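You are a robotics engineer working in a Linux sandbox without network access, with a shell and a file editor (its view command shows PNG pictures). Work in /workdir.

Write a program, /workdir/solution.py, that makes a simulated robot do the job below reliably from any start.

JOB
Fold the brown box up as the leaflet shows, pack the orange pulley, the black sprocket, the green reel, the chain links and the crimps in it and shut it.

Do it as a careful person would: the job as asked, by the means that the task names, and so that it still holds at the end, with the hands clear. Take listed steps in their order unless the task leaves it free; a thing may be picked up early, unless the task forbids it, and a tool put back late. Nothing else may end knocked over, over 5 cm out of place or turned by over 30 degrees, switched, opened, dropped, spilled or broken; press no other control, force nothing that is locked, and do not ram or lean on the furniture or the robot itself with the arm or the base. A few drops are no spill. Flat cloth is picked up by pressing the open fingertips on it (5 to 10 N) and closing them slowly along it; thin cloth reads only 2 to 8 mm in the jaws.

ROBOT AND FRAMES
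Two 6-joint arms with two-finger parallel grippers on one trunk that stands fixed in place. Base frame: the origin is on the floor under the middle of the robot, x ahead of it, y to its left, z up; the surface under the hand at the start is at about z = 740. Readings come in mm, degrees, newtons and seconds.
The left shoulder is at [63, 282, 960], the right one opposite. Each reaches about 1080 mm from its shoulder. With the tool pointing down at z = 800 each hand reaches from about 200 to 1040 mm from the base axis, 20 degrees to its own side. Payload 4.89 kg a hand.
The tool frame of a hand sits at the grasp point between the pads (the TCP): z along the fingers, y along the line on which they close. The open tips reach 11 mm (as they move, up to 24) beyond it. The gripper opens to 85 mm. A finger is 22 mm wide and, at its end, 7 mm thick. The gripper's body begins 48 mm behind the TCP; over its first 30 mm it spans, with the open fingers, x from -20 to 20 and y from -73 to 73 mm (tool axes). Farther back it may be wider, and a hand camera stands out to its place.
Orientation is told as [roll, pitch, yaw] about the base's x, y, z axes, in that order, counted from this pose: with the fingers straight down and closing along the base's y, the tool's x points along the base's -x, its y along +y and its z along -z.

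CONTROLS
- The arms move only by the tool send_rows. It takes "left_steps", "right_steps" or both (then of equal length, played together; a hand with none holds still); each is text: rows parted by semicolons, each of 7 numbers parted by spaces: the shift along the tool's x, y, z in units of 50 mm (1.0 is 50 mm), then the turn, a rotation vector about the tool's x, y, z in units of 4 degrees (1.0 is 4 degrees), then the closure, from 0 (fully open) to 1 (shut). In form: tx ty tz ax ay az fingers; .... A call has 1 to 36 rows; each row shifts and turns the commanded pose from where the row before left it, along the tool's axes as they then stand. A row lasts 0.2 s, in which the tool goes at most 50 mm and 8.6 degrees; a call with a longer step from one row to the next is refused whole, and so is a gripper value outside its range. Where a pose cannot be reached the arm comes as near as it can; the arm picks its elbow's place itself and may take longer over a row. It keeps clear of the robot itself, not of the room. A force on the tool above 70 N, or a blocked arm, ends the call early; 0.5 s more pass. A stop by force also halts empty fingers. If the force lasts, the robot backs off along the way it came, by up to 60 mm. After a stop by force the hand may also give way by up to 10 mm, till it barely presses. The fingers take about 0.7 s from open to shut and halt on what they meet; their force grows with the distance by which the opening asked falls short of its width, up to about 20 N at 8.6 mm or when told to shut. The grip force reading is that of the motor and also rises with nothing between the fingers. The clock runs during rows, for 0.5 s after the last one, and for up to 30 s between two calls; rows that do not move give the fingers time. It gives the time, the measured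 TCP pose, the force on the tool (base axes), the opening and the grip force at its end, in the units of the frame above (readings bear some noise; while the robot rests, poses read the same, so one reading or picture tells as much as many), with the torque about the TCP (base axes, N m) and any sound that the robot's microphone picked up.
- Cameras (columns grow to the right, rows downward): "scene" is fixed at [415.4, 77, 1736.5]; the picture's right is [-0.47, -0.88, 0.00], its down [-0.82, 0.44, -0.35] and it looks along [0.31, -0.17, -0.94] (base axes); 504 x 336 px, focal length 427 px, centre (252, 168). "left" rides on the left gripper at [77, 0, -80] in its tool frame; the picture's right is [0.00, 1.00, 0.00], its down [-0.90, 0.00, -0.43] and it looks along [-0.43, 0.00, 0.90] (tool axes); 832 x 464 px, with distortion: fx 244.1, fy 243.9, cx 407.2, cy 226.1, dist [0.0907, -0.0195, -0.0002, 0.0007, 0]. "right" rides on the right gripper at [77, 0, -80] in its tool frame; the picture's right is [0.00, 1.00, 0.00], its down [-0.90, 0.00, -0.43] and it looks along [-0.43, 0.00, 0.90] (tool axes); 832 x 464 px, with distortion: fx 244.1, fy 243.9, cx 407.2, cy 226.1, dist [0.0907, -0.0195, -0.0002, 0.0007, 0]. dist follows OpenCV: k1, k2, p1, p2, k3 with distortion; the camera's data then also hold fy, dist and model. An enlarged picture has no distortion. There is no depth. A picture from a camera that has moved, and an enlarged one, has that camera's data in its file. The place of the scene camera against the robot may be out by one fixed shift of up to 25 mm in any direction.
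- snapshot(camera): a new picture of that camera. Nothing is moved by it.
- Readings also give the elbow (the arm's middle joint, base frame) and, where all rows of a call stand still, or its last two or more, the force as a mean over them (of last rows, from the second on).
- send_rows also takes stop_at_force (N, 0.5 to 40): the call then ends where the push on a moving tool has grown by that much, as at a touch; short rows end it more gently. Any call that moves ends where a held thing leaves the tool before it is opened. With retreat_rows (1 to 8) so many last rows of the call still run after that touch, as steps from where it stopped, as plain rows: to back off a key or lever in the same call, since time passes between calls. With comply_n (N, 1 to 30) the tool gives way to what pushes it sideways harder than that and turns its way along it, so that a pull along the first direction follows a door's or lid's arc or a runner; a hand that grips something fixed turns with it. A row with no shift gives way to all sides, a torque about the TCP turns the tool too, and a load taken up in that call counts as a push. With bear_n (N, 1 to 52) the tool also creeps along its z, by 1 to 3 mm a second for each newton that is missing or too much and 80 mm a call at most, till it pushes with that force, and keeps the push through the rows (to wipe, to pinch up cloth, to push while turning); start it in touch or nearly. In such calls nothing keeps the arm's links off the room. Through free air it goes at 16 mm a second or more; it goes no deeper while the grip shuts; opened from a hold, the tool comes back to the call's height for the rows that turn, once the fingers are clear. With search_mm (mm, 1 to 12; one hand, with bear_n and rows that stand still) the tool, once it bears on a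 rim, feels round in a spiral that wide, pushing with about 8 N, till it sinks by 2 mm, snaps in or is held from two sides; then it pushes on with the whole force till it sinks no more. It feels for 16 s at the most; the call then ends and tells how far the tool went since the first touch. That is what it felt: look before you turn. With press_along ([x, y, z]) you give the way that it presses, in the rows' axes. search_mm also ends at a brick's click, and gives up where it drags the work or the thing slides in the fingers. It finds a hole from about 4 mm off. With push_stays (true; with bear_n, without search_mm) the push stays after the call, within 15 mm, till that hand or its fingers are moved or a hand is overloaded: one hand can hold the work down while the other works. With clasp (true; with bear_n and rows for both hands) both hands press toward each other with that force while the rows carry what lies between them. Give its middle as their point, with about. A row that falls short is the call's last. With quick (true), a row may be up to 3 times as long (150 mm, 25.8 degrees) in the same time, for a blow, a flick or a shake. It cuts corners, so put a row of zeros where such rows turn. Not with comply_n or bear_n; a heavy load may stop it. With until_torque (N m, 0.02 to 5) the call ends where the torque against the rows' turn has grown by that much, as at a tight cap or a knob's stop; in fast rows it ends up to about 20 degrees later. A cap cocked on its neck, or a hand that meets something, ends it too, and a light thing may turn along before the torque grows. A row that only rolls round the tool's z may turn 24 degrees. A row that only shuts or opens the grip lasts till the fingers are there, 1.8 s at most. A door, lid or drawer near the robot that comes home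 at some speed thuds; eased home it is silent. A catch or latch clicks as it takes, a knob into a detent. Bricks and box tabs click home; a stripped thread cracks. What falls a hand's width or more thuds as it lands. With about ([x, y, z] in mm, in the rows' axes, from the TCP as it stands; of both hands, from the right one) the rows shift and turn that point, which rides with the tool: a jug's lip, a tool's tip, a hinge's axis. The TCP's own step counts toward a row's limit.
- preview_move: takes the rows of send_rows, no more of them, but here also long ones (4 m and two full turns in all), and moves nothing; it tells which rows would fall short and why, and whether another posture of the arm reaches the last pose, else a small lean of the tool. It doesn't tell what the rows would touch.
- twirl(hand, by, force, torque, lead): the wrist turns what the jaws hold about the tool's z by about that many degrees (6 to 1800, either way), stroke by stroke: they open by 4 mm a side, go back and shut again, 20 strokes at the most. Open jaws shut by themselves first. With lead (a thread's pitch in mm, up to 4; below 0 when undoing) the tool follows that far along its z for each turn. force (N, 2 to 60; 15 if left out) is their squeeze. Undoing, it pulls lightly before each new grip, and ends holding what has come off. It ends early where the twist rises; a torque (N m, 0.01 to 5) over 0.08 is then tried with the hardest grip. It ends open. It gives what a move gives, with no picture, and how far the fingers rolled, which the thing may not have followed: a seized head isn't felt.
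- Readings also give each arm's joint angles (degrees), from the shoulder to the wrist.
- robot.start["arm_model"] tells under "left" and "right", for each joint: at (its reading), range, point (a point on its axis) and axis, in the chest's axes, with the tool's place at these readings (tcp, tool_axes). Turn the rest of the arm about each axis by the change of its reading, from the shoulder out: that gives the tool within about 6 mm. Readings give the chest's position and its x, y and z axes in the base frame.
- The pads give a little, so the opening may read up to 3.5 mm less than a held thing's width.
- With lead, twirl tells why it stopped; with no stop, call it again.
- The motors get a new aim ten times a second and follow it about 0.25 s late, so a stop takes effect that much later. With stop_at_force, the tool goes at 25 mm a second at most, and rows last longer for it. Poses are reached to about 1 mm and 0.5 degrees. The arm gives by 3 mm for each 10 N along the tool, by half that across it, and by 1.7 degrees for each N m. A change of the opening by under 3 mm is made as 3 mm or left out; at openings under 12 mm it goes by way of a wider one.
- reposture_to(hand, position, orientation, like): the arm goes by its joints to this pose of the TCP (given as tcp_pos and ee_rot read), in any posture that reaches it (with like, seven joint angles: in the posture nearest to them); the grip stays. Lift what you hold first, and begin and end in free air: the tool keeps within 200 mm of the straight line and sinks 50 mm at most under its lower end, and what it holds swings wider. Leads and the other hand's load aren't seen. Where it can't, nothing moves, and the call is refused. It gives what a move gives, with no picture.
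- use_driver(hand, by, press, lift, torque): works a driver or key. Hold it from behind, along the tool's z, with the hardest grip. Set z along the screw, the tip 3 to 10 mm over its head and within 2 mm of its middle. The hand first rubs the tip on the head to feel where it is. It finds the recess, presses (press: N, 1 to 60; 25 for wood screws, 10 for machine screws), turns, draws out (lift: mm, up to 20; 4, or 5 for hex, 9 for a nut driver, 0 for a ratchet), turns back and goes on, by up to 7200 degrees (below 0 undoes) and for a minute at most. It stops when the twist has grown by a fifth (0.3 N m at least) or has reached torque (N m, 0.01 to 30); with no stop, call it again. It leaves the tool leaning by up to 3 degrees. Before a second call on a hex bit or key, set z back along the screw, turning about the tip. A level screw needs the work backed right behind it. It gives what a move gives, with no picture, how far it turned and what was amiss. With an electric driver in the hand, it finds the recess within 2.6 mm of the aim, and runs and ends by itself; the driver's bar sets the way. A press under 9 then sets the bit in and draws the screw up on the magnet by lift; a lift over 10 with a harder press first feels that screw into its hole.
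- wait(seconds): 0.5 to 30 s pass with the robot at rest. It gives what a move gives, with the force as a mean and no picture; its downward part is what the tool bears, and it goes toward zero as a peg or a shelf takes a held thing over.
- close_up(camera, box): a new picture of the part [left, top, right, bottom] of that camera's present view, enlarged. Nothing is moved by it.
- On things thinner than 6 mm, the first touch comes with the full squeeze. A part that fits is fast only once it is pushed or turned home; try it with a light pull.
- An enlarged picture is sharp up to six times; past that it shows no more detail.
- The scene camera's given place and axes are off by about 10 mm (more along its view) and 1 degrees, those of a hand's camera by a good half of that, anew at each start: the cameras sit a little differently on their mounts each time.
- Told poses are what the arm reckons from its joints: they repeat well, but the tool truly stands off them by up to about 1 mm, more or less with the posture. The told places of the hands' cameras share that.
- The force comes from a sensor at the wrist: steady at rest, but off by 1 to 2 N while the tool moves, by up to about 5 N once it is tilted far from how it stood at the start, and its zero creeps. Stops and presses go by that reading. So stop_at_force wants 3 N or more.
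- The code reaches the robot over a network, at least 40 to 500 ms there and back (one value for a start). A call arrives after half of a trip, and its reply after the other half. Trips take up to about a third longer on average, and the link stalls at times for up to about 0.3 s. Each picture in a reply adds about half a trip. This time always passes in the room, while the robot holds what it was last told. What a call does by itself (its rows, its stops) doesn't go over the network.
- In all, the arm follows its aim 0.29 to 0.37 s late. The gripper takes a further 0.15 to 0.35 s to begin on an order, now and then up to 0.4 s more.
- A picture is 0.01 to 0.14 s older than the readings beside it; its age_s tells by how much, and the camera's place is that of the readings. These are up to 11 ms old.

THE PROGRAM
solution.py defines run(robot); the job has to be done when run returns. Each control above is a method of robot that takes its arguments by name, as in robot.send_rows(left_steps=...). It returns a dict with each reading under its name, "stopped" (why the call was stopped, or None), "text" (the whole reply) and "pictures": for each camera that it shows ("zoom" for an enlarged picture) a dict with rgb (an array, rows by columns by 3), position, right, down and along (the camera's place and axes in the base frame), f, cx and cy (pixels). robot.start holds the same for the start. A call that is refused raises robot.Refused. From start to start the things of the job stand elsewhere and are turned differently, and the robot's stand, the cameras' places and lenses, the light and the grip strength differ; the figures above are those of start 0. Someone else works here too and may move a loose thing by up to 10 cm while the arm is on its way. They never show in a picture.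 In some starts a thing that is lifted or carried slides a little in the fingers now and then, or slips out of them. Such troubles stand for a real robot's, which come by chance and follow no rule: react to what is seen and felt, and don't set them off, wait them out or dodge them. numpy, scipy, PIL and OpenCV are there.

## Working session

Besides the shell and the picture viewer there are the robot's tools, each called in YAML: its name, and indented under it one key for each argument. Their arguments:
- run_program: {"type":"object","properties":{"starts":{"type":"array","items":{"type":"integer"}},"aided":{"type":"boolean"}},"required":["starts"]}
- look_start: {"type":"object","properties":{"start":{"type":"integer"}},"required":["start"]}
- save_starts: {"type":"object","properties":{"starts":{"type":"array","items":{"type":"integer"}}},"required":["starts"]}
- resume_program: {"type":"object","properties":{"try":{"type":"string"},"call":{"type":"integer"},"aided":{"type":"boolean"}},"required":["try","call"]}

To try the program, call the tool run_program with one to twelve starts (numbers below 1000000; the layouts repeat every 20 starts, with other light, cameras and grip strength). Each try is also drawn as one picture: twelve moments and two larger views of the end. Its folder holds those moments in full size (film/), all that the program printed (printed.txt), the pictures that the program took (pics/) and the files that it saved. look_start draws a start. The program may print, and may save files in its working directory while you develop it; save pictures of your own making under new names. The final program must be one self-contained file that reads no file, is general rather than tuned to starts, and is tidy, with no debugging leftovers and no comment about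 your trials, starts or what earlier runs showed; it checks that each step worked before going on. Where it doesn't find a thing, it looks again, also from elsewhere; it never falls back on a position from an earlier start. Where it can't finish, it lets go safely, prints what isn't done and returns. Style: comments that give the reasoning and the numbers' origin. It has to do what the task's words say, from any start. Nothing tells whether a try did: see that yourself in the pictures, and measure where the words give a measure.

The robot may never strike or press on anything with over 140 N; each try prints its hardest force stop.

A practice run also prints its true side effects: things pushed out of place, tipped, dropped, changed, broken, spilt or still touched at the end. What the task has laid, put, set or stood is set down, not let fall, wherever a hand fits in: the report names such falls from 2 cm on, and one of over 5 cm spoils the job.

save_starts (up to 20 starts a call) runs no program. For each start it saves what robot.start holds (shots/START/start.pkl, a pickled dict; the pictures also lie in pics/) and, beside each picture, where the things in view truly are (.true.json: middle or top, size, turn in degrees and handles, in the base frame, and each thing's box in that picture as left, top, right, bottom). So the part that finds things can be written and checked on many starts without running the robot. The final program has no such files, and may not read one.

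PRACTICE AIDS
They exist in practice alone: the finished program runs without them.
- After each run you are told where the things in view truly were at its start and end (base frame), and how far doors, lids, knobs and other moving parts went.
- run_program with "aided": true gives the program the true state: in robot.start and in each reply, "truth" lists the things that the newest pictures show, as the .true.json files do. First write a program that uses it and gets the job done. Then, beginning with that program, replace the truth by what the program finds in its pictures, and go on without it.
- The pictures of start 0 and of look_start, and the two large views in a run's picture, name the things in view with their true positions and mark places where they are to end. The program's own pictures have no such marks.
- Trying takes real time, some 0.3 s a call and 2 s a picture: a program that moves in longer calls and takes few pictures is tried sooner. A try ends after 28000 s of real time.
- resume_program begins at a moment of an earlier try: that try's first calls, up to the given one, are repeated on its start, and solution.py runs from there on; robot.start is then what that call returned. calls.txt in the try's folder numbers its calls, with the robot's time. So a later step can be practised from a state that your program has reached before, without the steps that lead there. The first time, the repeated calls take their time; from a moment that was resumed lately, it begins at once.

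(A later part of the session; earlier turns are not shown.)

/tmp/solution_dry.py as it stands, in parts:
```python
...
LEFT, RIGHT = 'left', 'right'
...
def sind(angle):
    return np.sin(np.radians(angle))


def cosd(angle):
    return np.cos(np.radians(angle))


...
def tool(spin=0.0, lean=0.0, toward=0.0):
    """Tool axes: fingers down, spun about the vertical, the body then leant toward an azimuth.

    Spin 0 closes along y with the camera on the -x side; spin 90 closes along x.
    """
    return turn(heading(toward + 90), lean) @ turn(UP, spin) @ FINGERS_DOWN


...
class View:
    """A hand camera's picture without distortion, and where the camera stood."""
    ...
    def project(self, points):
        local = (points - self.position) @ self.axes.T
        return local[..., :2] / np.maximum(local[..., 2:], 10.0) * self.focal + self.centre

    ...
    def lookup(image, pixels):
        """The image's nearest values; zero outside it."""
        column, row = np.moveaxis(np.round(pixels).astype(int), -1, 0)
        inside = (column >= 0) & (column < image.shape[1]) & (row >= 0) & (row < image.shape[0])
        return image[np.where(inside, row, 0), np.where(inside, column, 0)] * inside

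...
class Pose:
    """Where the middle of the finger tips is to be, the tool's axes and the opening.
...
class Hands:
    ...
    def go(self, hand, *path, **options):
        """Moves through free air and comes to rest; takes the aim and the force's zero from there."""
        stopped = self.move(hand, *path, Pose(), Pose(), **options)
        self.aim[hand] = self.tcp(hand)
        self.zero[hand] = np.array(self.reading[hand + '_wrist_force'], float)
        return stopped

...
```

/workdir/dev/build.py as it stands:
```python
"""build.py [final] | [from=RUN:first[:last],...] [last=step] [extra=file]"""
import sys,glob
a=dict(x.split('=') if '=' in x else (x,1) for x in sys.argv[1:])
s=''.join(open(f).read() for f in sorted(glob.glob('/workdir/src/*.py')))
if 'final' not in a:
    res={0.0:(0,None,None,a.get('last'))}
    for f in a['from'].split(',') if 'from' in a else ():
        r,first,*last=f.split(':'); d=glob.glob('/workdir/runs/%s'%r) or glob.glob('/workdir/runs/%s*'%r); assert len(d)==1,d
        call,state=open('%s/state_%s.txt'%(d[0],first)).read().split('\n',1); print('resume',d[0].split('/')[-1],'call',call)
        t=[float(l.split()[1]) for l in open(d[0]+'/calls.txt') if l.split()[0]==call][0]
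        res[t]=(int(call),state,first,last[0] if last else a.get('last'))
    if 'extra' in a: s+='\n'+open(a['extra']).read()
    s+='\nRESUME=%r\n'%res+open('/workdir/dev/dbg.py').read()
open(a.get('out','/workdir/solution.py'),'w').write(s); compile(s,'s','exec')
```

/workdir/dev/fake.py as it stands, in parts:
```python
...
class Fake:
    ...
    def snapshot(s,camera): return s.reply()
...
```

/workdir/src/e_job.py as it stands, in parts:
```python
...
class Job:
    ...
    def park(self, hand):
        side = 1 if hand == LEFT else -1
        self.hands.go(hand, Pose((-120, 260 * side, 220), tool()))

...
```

```bash
cd /workdir; cat dev/kin.py; cat dev/fake.py; python3 - <<'E'
import json,glob
for f in sorted(glob.glob('shots/0/pics/*.true.json')):
    d=json.load(open(f)); d=d if isinstance(d,list) else d.get('things',d)
    for t in d:
        if 'brown box ' not in t['name'] or 'inside' in t['name']: print(f[-22:],t)
E
```

```text
import numpy as np, pickle
from scipy.spatial.transform import Rotation as Rot
from scipy.spatial import cKDTree
S0=pickle.load(open('/workdir/shots/0/start.pkl','rb'))
CH=np.array([0,0,960.])
J=[0,1,3,4,5,6]
def rodr(a,t):
    K=np.array([[0,-a[2],a[1]],[a[2],0,-a[0]],[-a[1],a[0],0]])
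    return np.eye(3)+np.sin(t)*K+(1-np.cos(t))*K@K
class Arm:
    def __init__(s,h):
        m=S0['arm_model'][h]
        s.at=np.array(m['at'])[J]; s.rng=np.array(m['range'])[J]
        s.pt=np.array(m['point'])[J]+CH; s.ax=np.array(m['axis'])[J]; s.ax/=np.linalg.norm(s.ax,axis=1)[:,None]
        s.tcp=np.array(m['tcp'])+CH; s.R=Rot.from_matrix(np.array(m['tool_axes']).T).as_matrix()
    def fk(s,q):
        R=np.eye(3); t=np.zeros(3); P=[];A=[]
        for i in range(6):
            p=R@s.pt[i]+t; a=R@s.ax[i]; P.append(p); A.append(a)
            Q=rodr(a,np.radians(q[i]-s.at[i])); R=Q@R; t=Q@(t-p)+p
        return R@s.tcp+t,R@s.R,np.array(P),np.array(A)
    def ik(s,p,R,q):
        q=np.array(q,float)
        for it in range(60):
            x,Q,P,A=s.fk(q)
            e=np.r_[p-x,200*Rot.from_matrix(R@Q.T).as_rotvec()]
            if np.abs(e).max()<0.05: break
            Jm=np.vstack([np.cross(A,x-P).T,200*A.T])
            d=np.degrees(Jm.T@np.linalg.solve(Jm@Jm.T+25*np.eye(6),e))
            d*=min(1,10/np.abs(d).max())
            q=np.clip(q+d,s.rng[:,0],s.rng[:,1])
        return q,np.abs(e).max()
    def capsules(s,q):
        x,R,P,A=s.fk(q)
        sh=P[1]; el=P[2]; n=A[1]*np.sign((sh-P[0])@A[1])
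        el0=el-n*((el-P[0])@n); el_u=el0+n*138; el_f=el0+n*7
        w1=P[3]; w2=P[4]; w3=P[5]
        return [(sh,el_u,58),(el_u,el_f,62),(el_f,w1,45),(w1-n*20,w2,45),(w2+(w2-w3)*0.2,w3,45),(w3-R[:,2]*20,w3+R[:,2]*50,42)]
ARM={h:Arm(h) for h in('left','right')}
def tip_z(w): return 11+np.sqrt(57.5**2-(37-(85.4-w)/2)**2)-44
def boxpts(lo,hi,d=5):
    g=[np.linspace(a,b,max(2,int(np.ceil(abs(b-a)/d))+1)) for a,b in zip(lo,hi)]
    G=np.stack(np.meshgrid(*g,indexing='ij'),-1); m=np.ones(G.shape[:3],bool); m[1:-1,1:-1,1:-1]=False
    return G[m]
def bar(a,b,hx,r,d=5):
    a=np.array(a,float);b=np.array(b,float);L=np.linalg.norm(b-a);e=(b-a)/L;n=np.array([-e[1],e[0]])
    p=boxpts([-hx,-r*0.7,-r],[hx,L+r*0.7,r],d); yz=a+p[:,1:2]*e+p[:,2:3]*n
    return np.c_[p[:,0],yz]
_c={}
def hand(w):
    k=int(round(w))
    if k in _c: return _c[k]
    w=k; t=tip_z(w); y=w/2
    f=[boxpts([-11,y,t-37.5],[11,y+7.5,t],3),boxpts([-7,y+7,t-45],[7,y+13,t-6],4)]
    j=np.array([y+7.5,t-44.5]); base=np.array([13.2,-77.6]); j2=j+[18,-6.5]; drv=np.array([30.6,-83.6]); cp=drv+(j-base)/57.5@np.array([[0.545,-0.838],[0.838,0.545]])*38*np.array([1,1])
    cp=np.array([57+ (w/85)*11,-68-(w/85)*22])
    f+=[bar(j,j2,13.5,6),bar(base,j,19.5,6),bar(j2,cp,13.5,6),bar(drv,cp,7,6)]
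    f=np.vstack(f); P=[f,f*[1,-1,1],boxpts([-17,-22,-85],[17,22,-48]),boxpts([-17,-40,-95],[17,40,-68])]
    a=np.linspace(0,2*np.pi,40,endpoint=False)
    for z in np.arange(-95,-200,-6.): P.append(np.c_[38*np.cos(a),38*np.sin(a),a*0+z])
    P.append(boxpts([-54,-18,-128],[-27,18,-85]))
    c=boxpts([-22,-22,-26],[22,22,0]); Rc=rodr(np.array([0,1.,0]),np.radians(-25.5)); P.append(c@Rc.T+[77,0,-80])
    P.append(np.linspace([35,0,-125],[80,0,-98],12))
    _c[k]=np.vstack(P); return _c[k]
def segdist(P,a,b):
    d=b-a; t=np.clip((P-a)@d/(d@d),0,1); return np.linalg.norm(P-a-t[:,None]*d,axis=1)
def cloud(p,R,w): return hand(w)@R.T+p
def clearance(L,Rr):
    "each: (q,p,R,w) -> hand-hand, arm-involving distance"
    A=cloud(*L[1:]); B=cloud(*Rr[1:])
    hh=cKDTree(A[::2]).query(B[::2])[0].min()
    ca=ARM['left'].capsules(L[0]); cb=ARM['right'].capsules(Rr[0]); aa=1e9
    for a,b,r in ca[2:]:
        aa=min(aa,segdist(B[::3],a,b).min()-r)
        for c,d,r2 in cb[2:]: aa=min(aa,segdist(np.linspace(c,d,12),a,b).min()-r-r2)
    for a,b,r in cb[2:]: aa=min(aa,segdist(A[::3],a,b).min()-r)
    return hh,aa
import sys,pickle,numpy as np,importlib.util,json
sys.path.insert(0,'/workdir/dev')
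from kin import *
R0=np.diag([-1.,1.,-1.])
class Fake:
    class Refused(Exception): pass
    def __init__(s,n,box=None):
        s.start=pickle.load(open(f'/workdir/shots/{n}/start.pkl','rb')); s.t=0; s.n=0
        s.q={h:np.array(s.start[h+'_joint angles'])[J] for h in ARM}
        s.p={h:np.array(s.start[h+'_tcp_pos']) for h in ARM}
        s.R={h:Rot.from_euler('xyz',s.start[h+'_ee_rot'],degrees=True).as_matrix()@R0 for h in ARM}
        s.w={h:85. for h in ARM}
        T={t['name']:t for c in('scene','left','right') for t in json.load(open(f'/workdir/shots/{n}/pics/000_{c}.true.json'))['things']}
        s.T=T; s.dx=T['orange pulley']['centre'][0]-665; s.dy=T['orange pulley']['centre'][1]-170
        s.box=box or (T['brown box']['centre'][0],T['brown box']['centre'][1],(T['brown box']['yaw']%360)-180)
        s.start['truth']=s.truth(); s.verbose=True
    def truth(s):
        x,y,a=s.box; c,n=np.cos(np.radians(a)),np.sin(np.radians(a))
        return [dict(name='brown box'+k,centre=[x+c*u-n*v,y+n*u+c*v,741],yaw=a,tilt=0) for k,(u,v) in {'':(0,0),' left side':(89,0),' right side':(-89,0),' back wall':(0,-81.5),' front wall':(0,81.5)}.items()]+[s.T[k] for k in('orange pulley','black sprocket','green reel','chain links','crimps')]
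    def reply(s):
        r={'stopped':None,'text':'','time':s.t,'pictures':{},'truth':s.truth()}
        for h in ARM:
            r[h+'_tcp_pos']=list(s.p[h]); r[h+'_ee_rot']=list(Rot.from_matrix(s.R[h]@R0).as_euler('xyz',degrees=True)); r[h+'_width']=s.w[h]
            r[h+'_wrist_force']=[0,0,0]; r[h+'_grasp_force']=0; r[h+'_joint angles']=list(np.insert(s.q[h],2,0)); r[h+'_ft_torque']=[0,0,0]
        return r
    def snapshot(s,camera): return s.reply()
    def wait(s,seconds): s.t+=seconds; return s.reply()
    def send_rows(s,**kw):
        rows={h:np.array([[float(v) for v in r.split()] for r in kw[h+'_steps'].split(';')]) for h in ARM if h+'_steps' in kw}
        n=len(next(iter(rows.values()))); s.n+=1; worst={}
        assert n<=36
        for i in range(n):
            for h,r in rows.items():
                r=r[i]; assert np.linalg.norm(r[:3])<=1.0001 and np.linalg.norm(r[3:6])*4<=8.6,r
                s.p[h]=s.p[h]+s.R[h]@r[:3]*50; s.R[h]=s.R[h]@Rot.from_rotvec(np.radians(r[3:6]*4)).as_matrix(); s.w[h]=85*(1-r[6])
                q0=s.q[h]; s.q[h],e=ARM[h].ik(s.p[h],s.R[h],s.q[h])
                C=cloud(s.p[h],s.R[h],s.w[h]); caps=ARM[h].capsules(s.q[h])
                S=np.vstack([np.c_[np.linspace(a,b,6),np.full(6,r_)] for a,b,r_ in caps[1:]]+[np.c_[C,np.zeros(len(C))]])
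                lx=895+s.dx; nrm=np.array([-0.906,0,0.423]); d=(S[:,:3]-[lx,0,740])@nrm-S[:,3]
                d=np.maximum(d,np.maximum(S[:,2]-S[:,3]-1030,np.abs(S[:,1]+170-s.dy)-260-S[:,3]))
                body=S[(np.linalg.norm(S[:,:3]-s.p[h],axis=1)>s.w[h]/2+40)&(S[:,0]>525+s.dx-S[:,3])]
                v={'ik':-e,'elbow':s.q[h][2],'lim':np.min(np.minimum(s.q[h]-ARM[h].rng[:,0],ARM[h].rng[:,1]-s.q[h])),'wrist':min(abs(s.q[h][4]),180-abs(s.q[h][4])),'leaflet':d.min(),'wall':min(1050+s.dx-(S[:,0]+S[:,3]).max(),570+s.dy-(S[:,1]+S[:,3]).max()),'table':(body[:,2]-body[:,3]).min()-740 if len(body) else 99}
                for k,x in v.items(): worst[h[0]+'.'+k]=min(worst.get(h[0]+'.'+k,1e9),x)
            if i%2==0 or i==n-1:
                hh,aa=clearance(*[(s.q[h],s.p[h],s.R[h],s.w[h]) for h in('left','right')])
                worst['x.hh']=min(worst.get('x.hh',1e9),hh); worst['x.aa']=min(worst.get('x.aa',1e9),aa)
            s.t+=0.2
        lim={'ik':-0.5,'elbow':20,'lim':8,'wrist':15,'leaflet':20,'wall':20,'table':12,'hh':15,'aa':20}
        bad={k:round(float(x),1) for k,x in worst.items() if x<lim[k[2:]]}
        if bad:
            import traceback
            print('  !! call',s.n,bad,[f'{f.name}:{f.lineno}' for f in traceback.extract_stack() if 'solution' in f.filename][:-1])
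        return s.reply()
if __name__=='__main__':
    sp=importlib.util.spec_from_file_location('solution',sys.argv[1]); m=importlib.util.module_from_spec(sp); sp.loader.exec_module(m)
    f=Fake(int(sys.argv[2]),tuple(map(float,sys.argv[3:6])) or None); m.run(f); print('calls',f.n,'t',f.t)
ics/000_left.true.json {'name': 'brown box', 'centre': [753.0, -186.0, 741.0], 'size': [178.0, 163.0, 3.0], 'yaw': 174.0, 'tilt': 0, 'foot_top_z': [740.0, 743.0], 'box': [88, 265, 216, 347]}
ics/000_left.true.json {'name': 'orange pulley', 'centre': [665.0, 170.0, 758.0], 'size': [44.0, 43.0, 16.0], 'yaw': -90.0, 'tilt': 0, 'foot_top_z': [750.0, 766.0], 'box': [326, 261, 354, 286]}
ics/000_left.true.json {'name': 'brown box inside', 'top': [752.0, -187.0, 743.0], 'size': [151.0, 126.0], 'yaw': 174.0}
ics/000_left.true.json {'name': 'black sprocket', 'centre': [705.0, 90.0, 758.0], 'size': [39.0, 45.0, 17.0], 'yaw': -90.0, 'tilt': 0, 'foot_top_z': [750.0, 767.0], 'box': [287, 280, 313, 298]}
ics/000_left.true.json {'name': 'green reel', 'centre': [750.0, 170.0, 759.0], 'size': [44.0, 44.0, 18.0], 'yaw': -90.0, 'tilt': 0, 'foot_top_z': [750.0, 768.0], 'box': [332, 297, 357, 321]}
ics/000_left.true.json {'name': 'chain links', 'centre': [795.0, 90.0, 759.0], 'size': [50.0, 34.0, 18.0], 'yaw': -90.0, 'tilt': 0, 'foot_top_z': [750.0, 768.0], 'box': [315, 320, 322, 337]}
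ics/000_left.true.json {'name': 'crimps', 'centre': [840.0, 170.0, 759.0], 'size': [46.0, 30.0, 18.0], 'yaw': -90.0, 'tilt': 0, 'foot_top_z': [750.0, 768.0], 'box': [336, 334, 362, 352]}
ics/000_left.true.json {'name': 'box leaflet', 'centre': [966.0, -164.0, 885.0], 'size': [420.0, 136.0, 290.0], 'yaw': -90.0, 'tilt': 0, 'foot_top_z': [740.0, 1030.0], 'box': [0, 356, 308, 472]}
cs/000_right.true.json {'name': 'brown box', 'centre': [753.0, -186.0, 741.0], 'size': [178.0, 163.0, 3.0], 'yaw': 174.0, 'tilt': 0, 'foot_top_z': [740.0, 743.0], 'box': [419, 121, 566, 257]}
cs/000_right.true.json {'name': 'orange pulley', 'centre': [665.0, 170.0, 758.0], 'size': [44.0, 43.0, 16.0], 'yaw': -90.0, 'tilt': 0, 'foot_top_z': [750.0, 766.0], 'box': [789, 103, 851, 146]}
cs/000_right.true.json {'name': 'brown box inside', 'top': [752.0, -187.0, 743.0], 'size': [151.0, 126.0], 'yaw': 174.0}
cs/000_right.true.json {'name': 'black sprocket', 'centre': [705.0, 90.0, 758.0], 'size': [39.0, 45.0, 17.0], 'yaw': -90.0, 'tilt': 0, 'foot_top_z': [750.0, 767.0], 'box': [697, 141, 749, 179]}
cs/000_right.true.json {'name': 'green reel', 'centre': [750.0, 170.0, 759.0], 'size': [44.0, 44.0, 18.0], 'yaw': -90.0, 'tilt': 0, 'foot_top_z': [750.0, 768.0], 'box': [746, 178, 807, 216]}
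cs/000_right.true.json {'name': 'chain links', 'centre': [795.0, 90.0, 759.0], 'size': [50.0, 34.0, 18.0], 'yaw': -90.0, 'tilt': 0, 'foot_top_z': [750.0, 768.0], 'box': [658, 216, 724, 243]}
cs/000_right.true.json {'name': 'crimps', 'centre': [840.0, 170.0, 759.0], 'size': [46.0, 30.0, 18.0], 'yaw': -90.0, 'tilt': 0, 'foot_top_z': [750.0, 768.0], 'box': [706, 246, 768, 270]}
cs/000_right.true.json {'name': 'box leaflet', 'centre': [966.0, -164.0, 885.0], 'size': [420.0, 136.0, 290.0], 'yaw': -90.0, 'tilt': 0, 'foot_top_z': [740.0, 1030.0], 'box': [333, 281, 762, 476]}
cs/000_scene.true.json {'name': 'brown box', 'centre': [753.0, -186.0, 741.0], 'size': [178.0, 163.0, 3.0], 'yaw': 174.0, 'tilt': 0, 'foot_top_z': [740.0, 743.0], 'box': [246, 105, 333, 188]}
cs/000_scene.true.json {'name': 'orange pulley', 'centre': [665.0, 170.0, 758.0], 'size': [44.0, 43.0, 16.0], 'yaw': -90.0, 'tilt': 0, 'foot_top_z': [750.0, 766.0], 'box': [164, 230, 184, 250]}
cs/000_scene.true.json {'name': 'brown box inside', 'top': [752.0, -187.0, 743.0], 'size': [151.0, 126.0], 'yaw': 174.0}
cs/000_scene.true.json {'name': 'black sprocket', 'centre': [705.0, 90.0, 758.0], 'size': [39.0, 45.0, 17.0], 'yaw': -90.0, 'tilt': 0, 'foot_top_z': [750.0, 767.0], 'box': [188, 200, 207, 219]}
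cs/000_scene.true.json {'name': 'green reel', 'centre': [750.0, 170.0, 759.0], 'size': [44.0, 44.0, 18.0], 'yaw': -90.0, 'tilt': 0, 'foot_top_z': [750.0, 768.0], 'box': [149, 198, 169, 218]}
cs/000_scene.true.json {'name': 'chain links', 'centre': [795.0, 90.0, 759.0], 'size': [50.0, 34.0, 18.0], 'yaw': -90.0, 'tilt': 0, 'foot_top_z': [750.0, 768.0], 'box': [169, 166, 194, 188]}
cs/000_scene.true.json {'name': 'crimps', 'centre': [840.0, 170.0, 759.0], 'size': [46.0, 30.0, 18.0], 'yaw': -90.0, 'tilt': 0, 'foot_top_z': [750.0, 768.0], 'box': [132, 166, 156, 187]}
cs/000_scene.true.json {'name': 'box leaflet', 'centre': [966.0, -164.0, 885.0], 'size': [420.0, 136.0, 290.0], 'yaw': -90.0, 'tilt': 0, 'foot_top_z': [740.0, 1030.0], 'box': [137, 0, 322, 137]}
```

```bash
cd /workdir; ls runs/049_start2/pics | head -50; ls shots; grep -l "heard" runs/04*/trace.txt | head -3; grep -h "moved\|nudg\|slip" runs/0[34]*/printed.txt | head
```

```text
176_right.json
176_right.png
184_right.json
184_right.png
191_right.json
191_right.png
198_right.json
198_right.png
203_right.json
203_right.png
209_right.json
209_right.png
221_right.json
221_right.png
234_right.json
234_right.png
246_right.json
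246_right.png
251_right.json
251_right.png
257_right.json
257_right.png
266_right.json
266_right.png
275_left.json
275_left.png
277_left.json
277_left.png
308_left.json
308_left.png
309_scene.json
309_scene.png
0
1
10
11
12
13
14
15
16
17
18
19
2
3
4
5
6
7
8
9
runs/040_start2/trace.txt
runs/042_start7/trace.txt
```

```bash
cd /workdir; python3 - <<'E'
import json,glob,collections
S=collections.defaultdict(set)
for n in range(20):
    T={t['name']:t for f in glob.glob(f'shots/{n}/pics/*.true.json') for t in json.load(open(f))['things']}
    o=T['orange pulley']['centre']
    for k,t in T.items():
        if not k.startswith('brown box '): S[k].add((tuple(t.get('size',())),t.get('yaw') if 'box' not in k else 0,(t['centre'][0]-o[0],t['centre'][1]-o[1]) if 'box' not in k else 0))
for k,v in S.items(): print(k,v)
E
cat > dev/exp050.py <<'E'
def _pics(self):
    h=self.hands; P=self.robot
    self.park(RIGHT)
    box=h.frame; h.frame=self.board.frame
    def shot(p):
        h.go(LEFT,p); r=P.snapshot(camera=LEFT); P.log.append(dict(n=P.n,hand=LEFT,pic=r['pictures'][LEFT],truth=r.get('truth'),mounts=dict(self.mounts),frame=box.pose,angles=dict(self.angles)))
    shot(Pose((-10,0,200),tool(0,15,180),60))
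    shot(Pose((-10,0,120),tool(0,15,180),60))
    for u,v in ((-85,40),(-45,-40),(0,40),(45,-40),(90,40)):
        shot(Pose((u,v,80),tool(0,15,180),60))
    h.frame=box
    shot(Pose((0,0,150),tool(0,15,180),60))
    shot(Pose((0,0,100),tool(0,15,180),60))
    shot(Pose((0,20,130),tool(-90,15,90),60))
_pics.__name__='shut_lid'
Job.shut_lid=_pics
E
python3 dev/build.py from=049_start2:shut_lid extra=dev/exp050.py; grep -c . runs/049_start2/calls.txt; sed -n '225,232p' runs/049_start2/calls.txt | cut -c1-100
```

```text
brown box {((178.0, 163.0, 3.0), 0, 0)}
orange pulley {((44.0, 43.0, 16.0), -90.0, (0.0, 0.0))}
black sprocket {((39.0, 45.0, 17.0), -90.0, (40.0, -80.0))}
green reel {((44.0, 44.0, 18.0), -90.0, (85.0, 0.0))}
chain links {((50.0, 34.0, 18.0), -90.0, (130.0, -80.0))}
crimps {((46.0, 30.0, 18.0), -90.0, (175.0, 0.0))}
box leaflet {((420.0, 136.0, 290.0), 0, 0)}
goods board {((150.0, 250.0, 10.0), -90.0, (85.0, -40.0))}
duster {((), None, (159.0, 259.0))}
resume 049_start2 call 228
260
225 622.6 s send_rows
226 626.0 s send_rows
227 628.3 s send_rows
228 628.6 s snapshot
229 630.5 s send_rows
230 630.8 s snapshot
231 635.6 s send_rows
232 637.8 s send_rows
```

resume_program:
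  try: "049_start2"
  call: 228
  aided: true

```text
start 2: the program ran to its end; ended at 663 s after 22 calls; force stops 0; side effects: none; picture: runs/050_start2/film.png
truly, at the start (base frame, mm): brown box middle [828.0, -193.0, 741.0], turned -176.0 degrees; orange pulley middle [765.0, 170.0, 758.0], turned -90.0 degrees; brown box inside top [828.0, -194.0, 743.0], turned -176.0 degrees; black sprocket middle [805.0, 90.0, 758.0], turned -90.0 degrees; green reel middle [850.0, 170.0, 759.0], turned -90.0 degrees; chain links middle [895.0, 90.0, 759.0], turned -90.0 degrees; crimps middle [940.0, 170.0, 759.0], turned -90.0 degrees; brown box right back ear middle [723.0, -306.0, 741.0], turned to 0.0 degrees (shut 90.0, open 0.0); brown box right side middle [715.0, -201.0, 741.0], turned to 0.0 degrees (shut 90.0, open 0.0); brown box right lid wing middle [742.0, -409.0, 741.0], turned to 0.0 degrees (shut 90.0, open 0.0); brown box right front ear middle [707.0, -94.0, 741.0], turned to -0.0 degrees (shut 90.0, open 0.0); brown box back wall middle [836.0, -298.0, 741.0], turned to -0.0 degrees (shut 90.0, open 0.0); brown box lid middle [844.0, -398.0, 741.0], turned to 0.0 degrees (shut 90.0, open 0.0); brown box front wall middle [820.0, -87.0, 741.0], turned to -0.0 degrees (shut 90.0, open 0.0); brown box wall top middle [817.0, -60.0, 741.0], turned to -0.0 degrees (shut 90.0, open 0.0); brown box inner wall middle [815.0, -33.0, 741.0], turned to 0.0 degrees (shut 90.0, open 0.0)
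truly, at the end (base frame, mm): brown box middle [734.0, -101.0, 741.0], turned -178.0 degrees; orange pulley middle [765.0, 170.0, 758.0], turned -90.0 degrees; brown box inside top [734.0, -103.0, 743.0], turned -178.0 degrees; black sprocket middle [805.0, 90.0, 758.0], turned -90.0 degrees; green reel middle [850.0, 170.0, 759.0], turned -90.0 degrees; chain links middle [895.0, 90.0, 759.0], turned -90.0 degrees; crimps middle [940.0, 170.0, 759.0], turned -90.0 degrees; brown box wall top middle [732.0, -23.0, 790.0], turned to 85.5 degrees (shut 90.0, open 0.0); brown box inner wall middle [732.0, -26.0, 766.0], turned to 93.6 degrees (shut 90.0, open 0.0); brown box front wall middle [732.0, -19.0, 766.0], turned to 89.4 degrees (shut 90.0, open 0.0); brown box left side middle [823.0, -99.0, 766.0], turned to 89.0 degrees (shut 90.0, open 0.0); brown box lid flap middle [739.0, -308.0, 901.0], turned to 84.7 degrees (shut 90.0, open 0.0); brown box right side middle [644.0, -103.0, 766.0], turned to 89.0 degrees (shut 90.0, open 0.0); brown box left back ear middle [798.0, -176.0, 766.0], turned to 93.8 degrees (shut 90.0, open 0.0); brown box right back ear middle [673.0, -179.0, 766.0], turned to 93.1 degrees (shut 90.0, open 0.0); brown box right lid wing middle [646.0, -262.0, 844.0], turned to 65.1 degrees (shut 90.0, open 0.0)
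truly, parts that move: brown box right back ear turns from 90 (shut) to 0 (open) degrees: 0 at the start, 0 to 93.3 on the way, 93.1 at the end; brown box right side turns from 90 (shut) to 0 (open) degrees: 0 at the start, 0 to 89 on the way, 89 at the end; brown box right lid wing turns from 90 (shut) to 0 (open) degrees: 0 at the start, 0 to 111.4 on the way, 65.1 at the end; brown box right front ear turns from 90 (shut) to 0 (open) degrees: -0 at the start, -0 to 89.6 on the way, 89.6 at the end; brown box back wall turns from 90 (shut) to 0 (open) degrees: -0 at the start, -0.2 to 42.7 on the way, 42.7 at the end; brown box lid turns from 90 (shut) to 0 (open) degrees: 0 at the start, -4.3 to 17 on the way, 4.8 at the end; brown box front wall turns from 90 (shut) to 0 (open) degrees: -0 at the start, -0 to 89.4 on the way, 89.4 at the end; brown box wall top turns from 90 (shut) to 0 (open) degrees: -0 at the start, -0 to 85.6 on the way, 85.5 at the end
== shut_lid call 228 t 0
The box is folded, packed and shut.
  250 end [ 733.8 -100.1    1.4] err [-0.2  1.   0.1] ridge 82/86 iw 97/94 fw 90/89 nfe 90/90 fs 89/89 flap 89/85 ns 89/89 fbe 94/94 nbe 86/93
calls 250 t 661.6 cpu 0
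```

```bash
cd /workdir; python3 - <<'E'
import pickle,cv2,numpy as np
L=pickle.load(open('runs/050_start2/log.pkl','rb'))
im=[l['pic']['rgb'][...,::-1] for l in L]
cv2.imwrite('pics/m.png',np.vstack([np.hstack([im[0],im[1]]),np.hstack([im[3],im[5]]),np.hstack([im[7],im[9]])]))
c=[cv2.resize(i[130:330,307:507],None,fx=1.6,fy=1.6,interpolation=cv2.INTER_CUBIC) for i in im[2:7]]
cv2.imwrite('pics/m2.png',np.hstack(c))
E
```

```text
(no output)
```

View /workdir/pics/m.png

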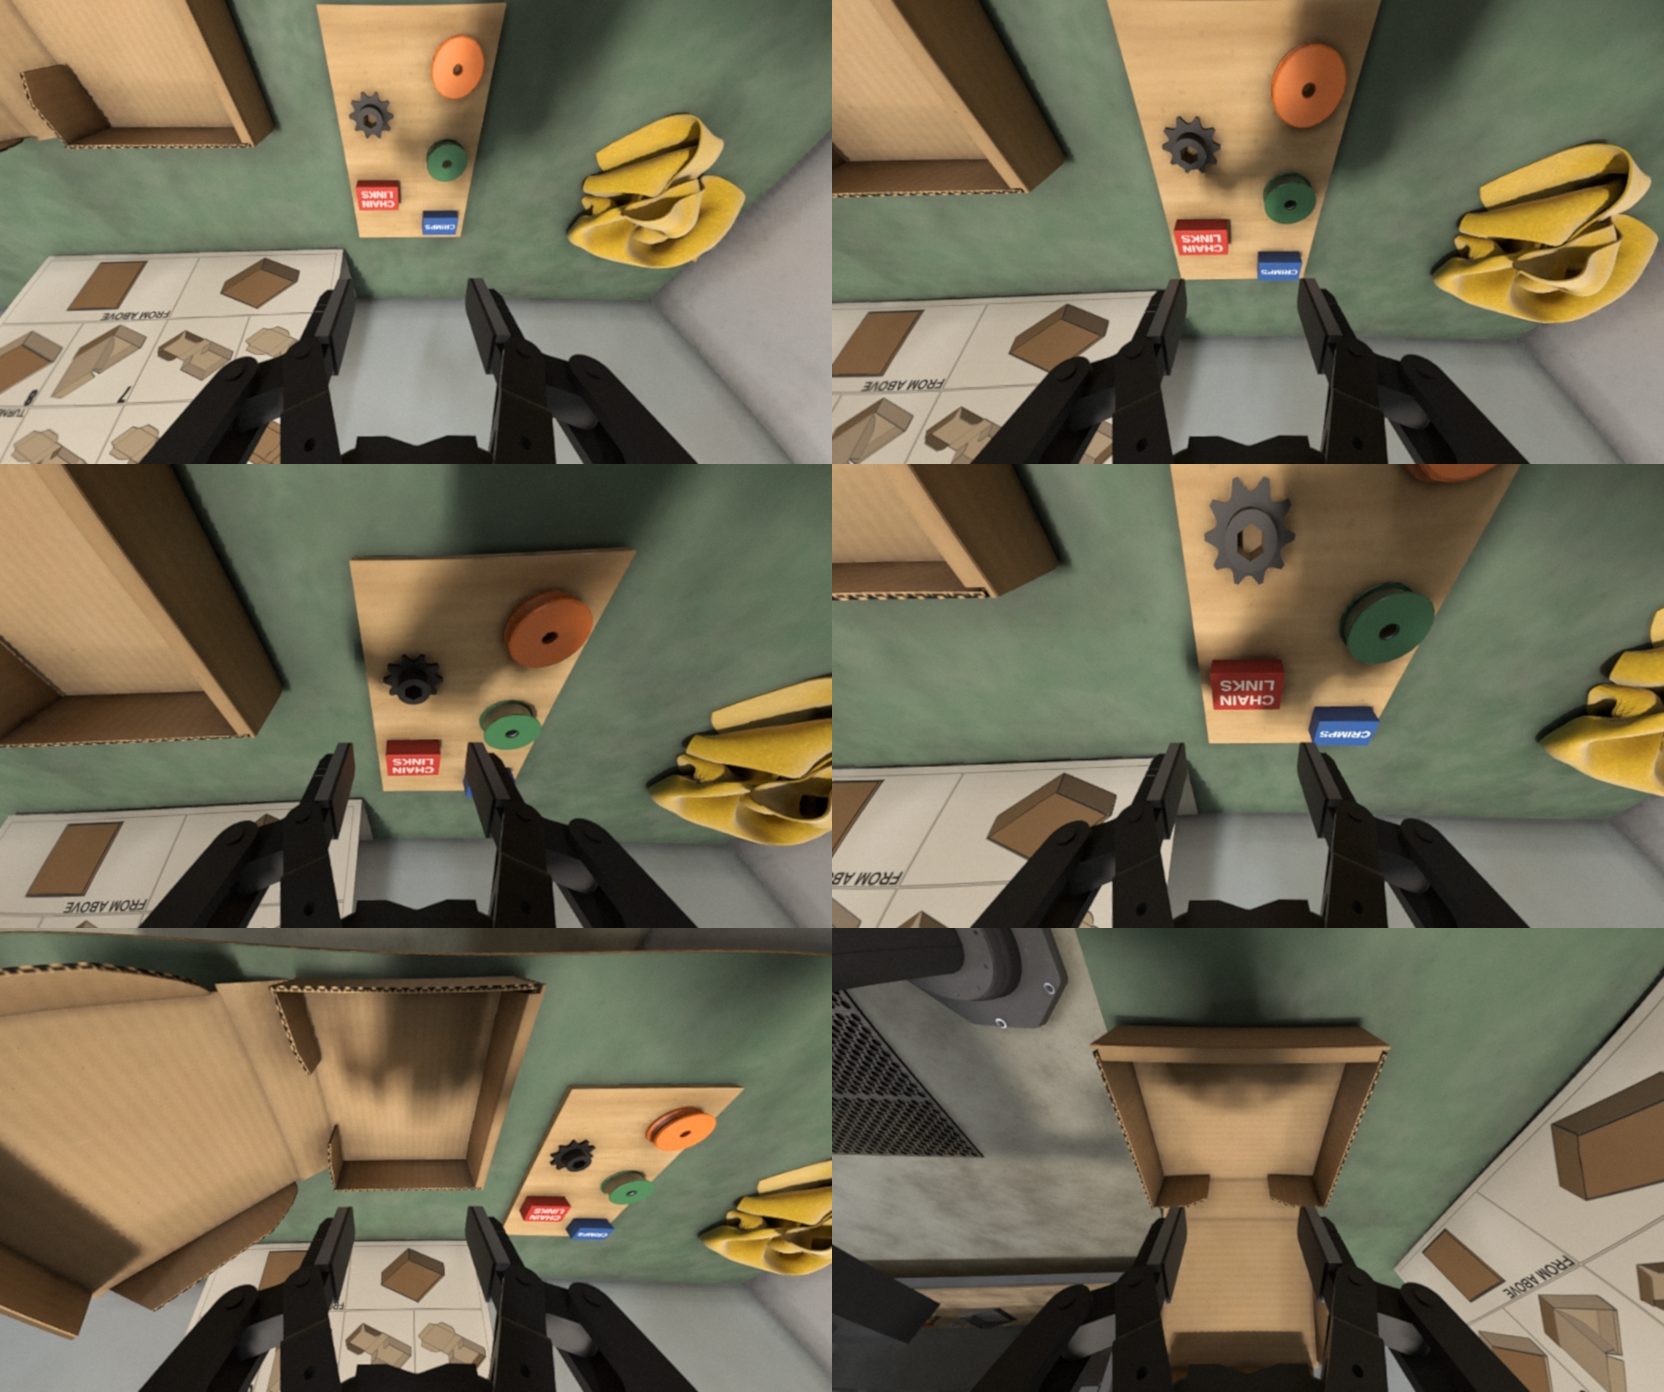

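View /workdir/pics/m2.png

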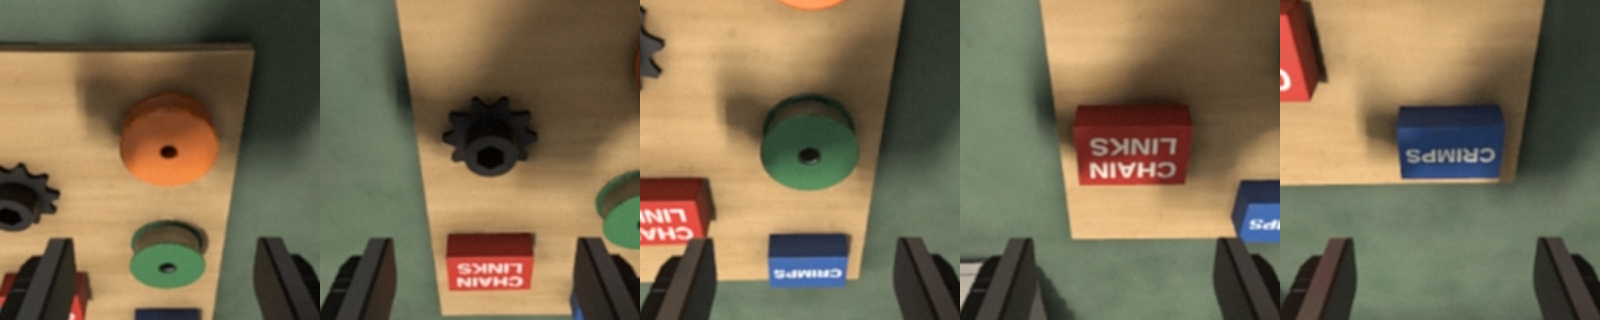

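```bash
cd /workdir; grep -rh "preview" runs/*/printed.txt | head -5; grep -l preview dev/*.py runs/*/*.py 2>/dev/null | head; cat > dev/t3.py <<'E'
exec(open('/workdir/dev/vt.py').read())
L=pickle.load(open('runs/050_start2/log.pkl','rb'))
for k in (0,1,3,5,7):
    l=L[k]; v=View('left',l['pic'],l['mounts']['left'])
    for t in l['truth']:
        if t['name'] in('orange pulley','black sprocket','green reel','chain links','crimps'):
            c=np.array(t['centre']); a=np.linspace(0,360,24); p=v.project(c+np.c_[13*cosd(a),13*sind(a),a*0+(8 if 'spro' not in t['name'] else -3)])
            print(k,t['name'][:8],*[np.percentile(v.lookup(im,p),[10,50,90]) for im in(v.red,v.warm,v.light)])
ims=[]
for k in (1,2,3,4,5,7):
    l=L[k]; v=View('left',l['pic'],l['mounts']['left']); c=np.array([805,90,750.]); s=6
    p0=np.round(v.project(c+[0,0,8])).astype(int)-45; p0=np.maximum(p0,0)
    im=cv2.resize(np.clip(v.rgb*1.6,0,255).astype(np.uint8)[p0[1]:p0[1]+90,p0[0]:p0[0]+90,::-1],None,fx=s,fy=s,interpolation=cv2.INTER_CUBIC).copy()
    a=np.linspace(0,360,60)
    for r,z,col in((21.5,0,(255,0,0)),(21.5,5,(0,255,0)),(11,17,(0,0,255))):
        cv2.polylines(im,[np.round((v.project(c+np.c_[r*cosd(a),r*sind(a),a*0+z])-p0+0.5)*s).astype(np.int32)],True,col,1)
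    ims.append(im)
cv2.imwrite('pics/m.png',np.vstack([np.hstack(ims[:3]),np.hstack(ims[3:])]))
E
python3 dev/t3.py
```

```text
0 orange p [0.52 0.64 0.69] [0.75 0.97 1.07] [215.06 242.8  258.75]
0 black sp [0.17 0.17 0.18] [0.02 0.03 0.05] [67.82 94.48 99.47]
0 green re [-0.28 -0.26 -0.25] [-0.13 -0.12 -0.11] [ 90.89 112.18 134.23]
0 chain li [0.42 0.69 0.87] [0.28 0.59 0.77] [237.11 245.07 255.26]
0 crimps [-0.26 -0.19 -0.05] [-0.9  -0.78 -0.49] [172.78 184.96 210.74]
1 orange p [0.67 0.71 0.72] [1.01 1.1  1.15] [140.5  155.97 214.36]
1 black sp [0.16 0.18 0.2 ] [0.01 0.04 0.09] [45.44 64.52 84.87]
1 green re [-0.31 -0.29 -0.28] [-0.15 -0.15 -0.14] [75.81 83.13 94.35]
1 chain li [0.45 0.76 0.99] [0.32 0.68 0.96] [224.71 234.48 250.96]
1 crimps [-0.31 -0.25 -0.07] [-0.96 -0.85 -0.52] [164.97 176.26 200.16]
3 orange p [0.69 0.71 0.73] [1.02 1.07 1.14] [127.41 129.58 149.06]
3 black sp [0.17 0.22 0.33] [0.04 0.11 0.3 ] [12.61 24.94 45.98]
3 green re [-0.38 -0.37 -0.36] [-0.16 -0.15 -0.14] [135.68 136.28 137.01]
3 chain li [0.49 0.71 1.02] [0.35 0.62 0.96] [206.64 220.47 242.47]
3 crimps [0.17 0.22 0.24] [0.11 0.14 0.22] [39.7  50.92 55.98]
5 orange p [0.  0.  0.1] [-0.1 -0.  -0. ] [0. 0. 4.]
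5 black sp [0.16 0.17 0.17] [0.02 0.02 0.03] [66.32 91.52 97.2 ]
5 green re [-0.28 -0.27 -0.26] [-0.15 -0.14 -0.13] [74.84 76.23 81.29]
5 chain li [0.34 0.77 1.07] [0.24 0.7  1.03] [108.87 144.34 211.26]
5 crimps [-0.34 -0.28 -0.03] [-1.01 -0.91 -0.43] [170.04 179.8  207.51]
7 orange p [0.62 0.63 0.63] [1.08 1.13 1.14] [258.28 258.58 258.75]
7 black sp [0.19 0.22 0.28] [0.07 0.13 0.27] [24.11 47.44 62.08]
7 green re [-0.36 -0.35 -0.35] [-0.15 -0.14 -0.14] [148.92 149.5  150.22]
7 chain li [0.52 0.63 0.86] [0.39 0.51 0.77] [224.88 242.59 252.8 ]
7 crimps [-0.26 -0.18 -0.01] [-0.9  -0.73 -0.42] [149.72 172.88 212.7 ]
```

View /workdir/pics/m.png

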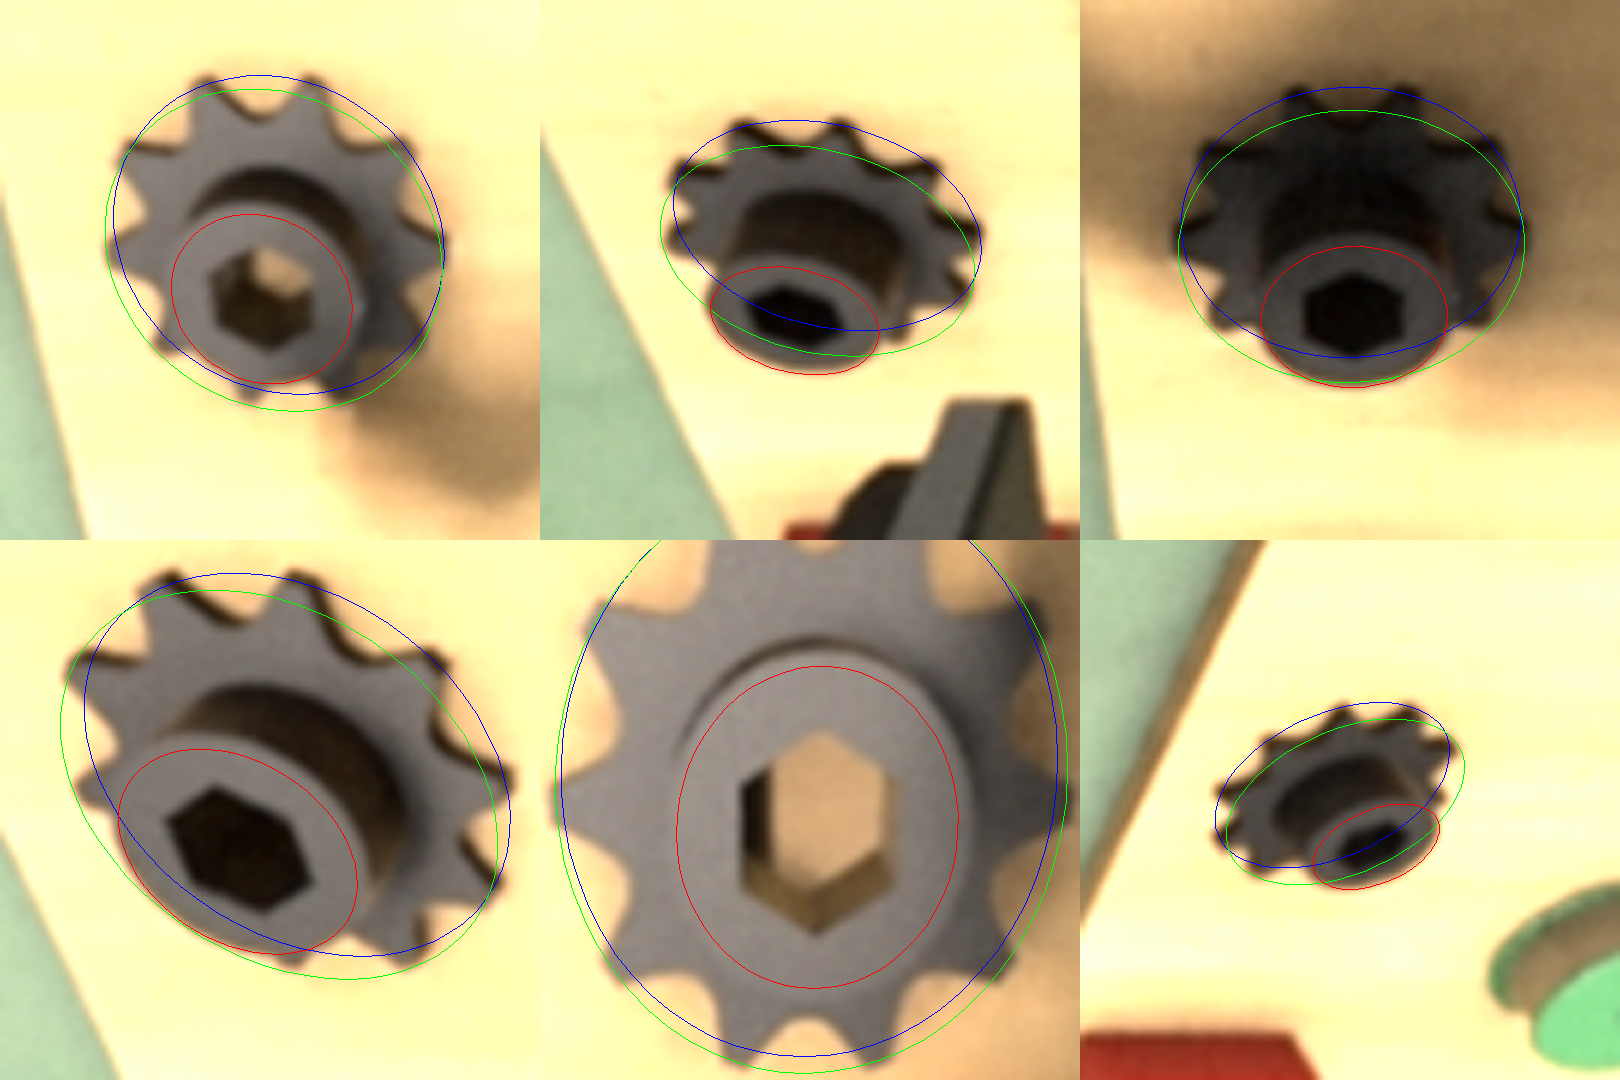

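```bash
cd /workdir; cat > dev/t3.py <<'E'
exec(open('/workdir/dev/vt.py').read())
L=pickle.load(open('runs/050_start2/log.pkl','rb'))
rows=[]
for k in (3,7):
    l=L[k]; v=View('left',l['pic'],l['mounts']['left'])
    f=lambda a,lo,hi:cv2.applyColorMap(np.clip((a-lo)/(hi-lo)*255,0,255).astype(np.uint8),cv2.COLORMAP_TURBO)[:300]
    rows.append(np.hstack([f(v.red,0,1),f(v.warm-v.red,-0.2,0.8)]))
    rows.append(np.hstack([f(v.red-0.6*v.warm,-0.3,0.3),np.clip(v.rgb,0,255).astype(np.uint8)[:300,:,::-1]]))
cv2.imwrite('pics/m.png',np.vstack(rows))
E
python3 dev/t3.py
```

```text
(no output)
```

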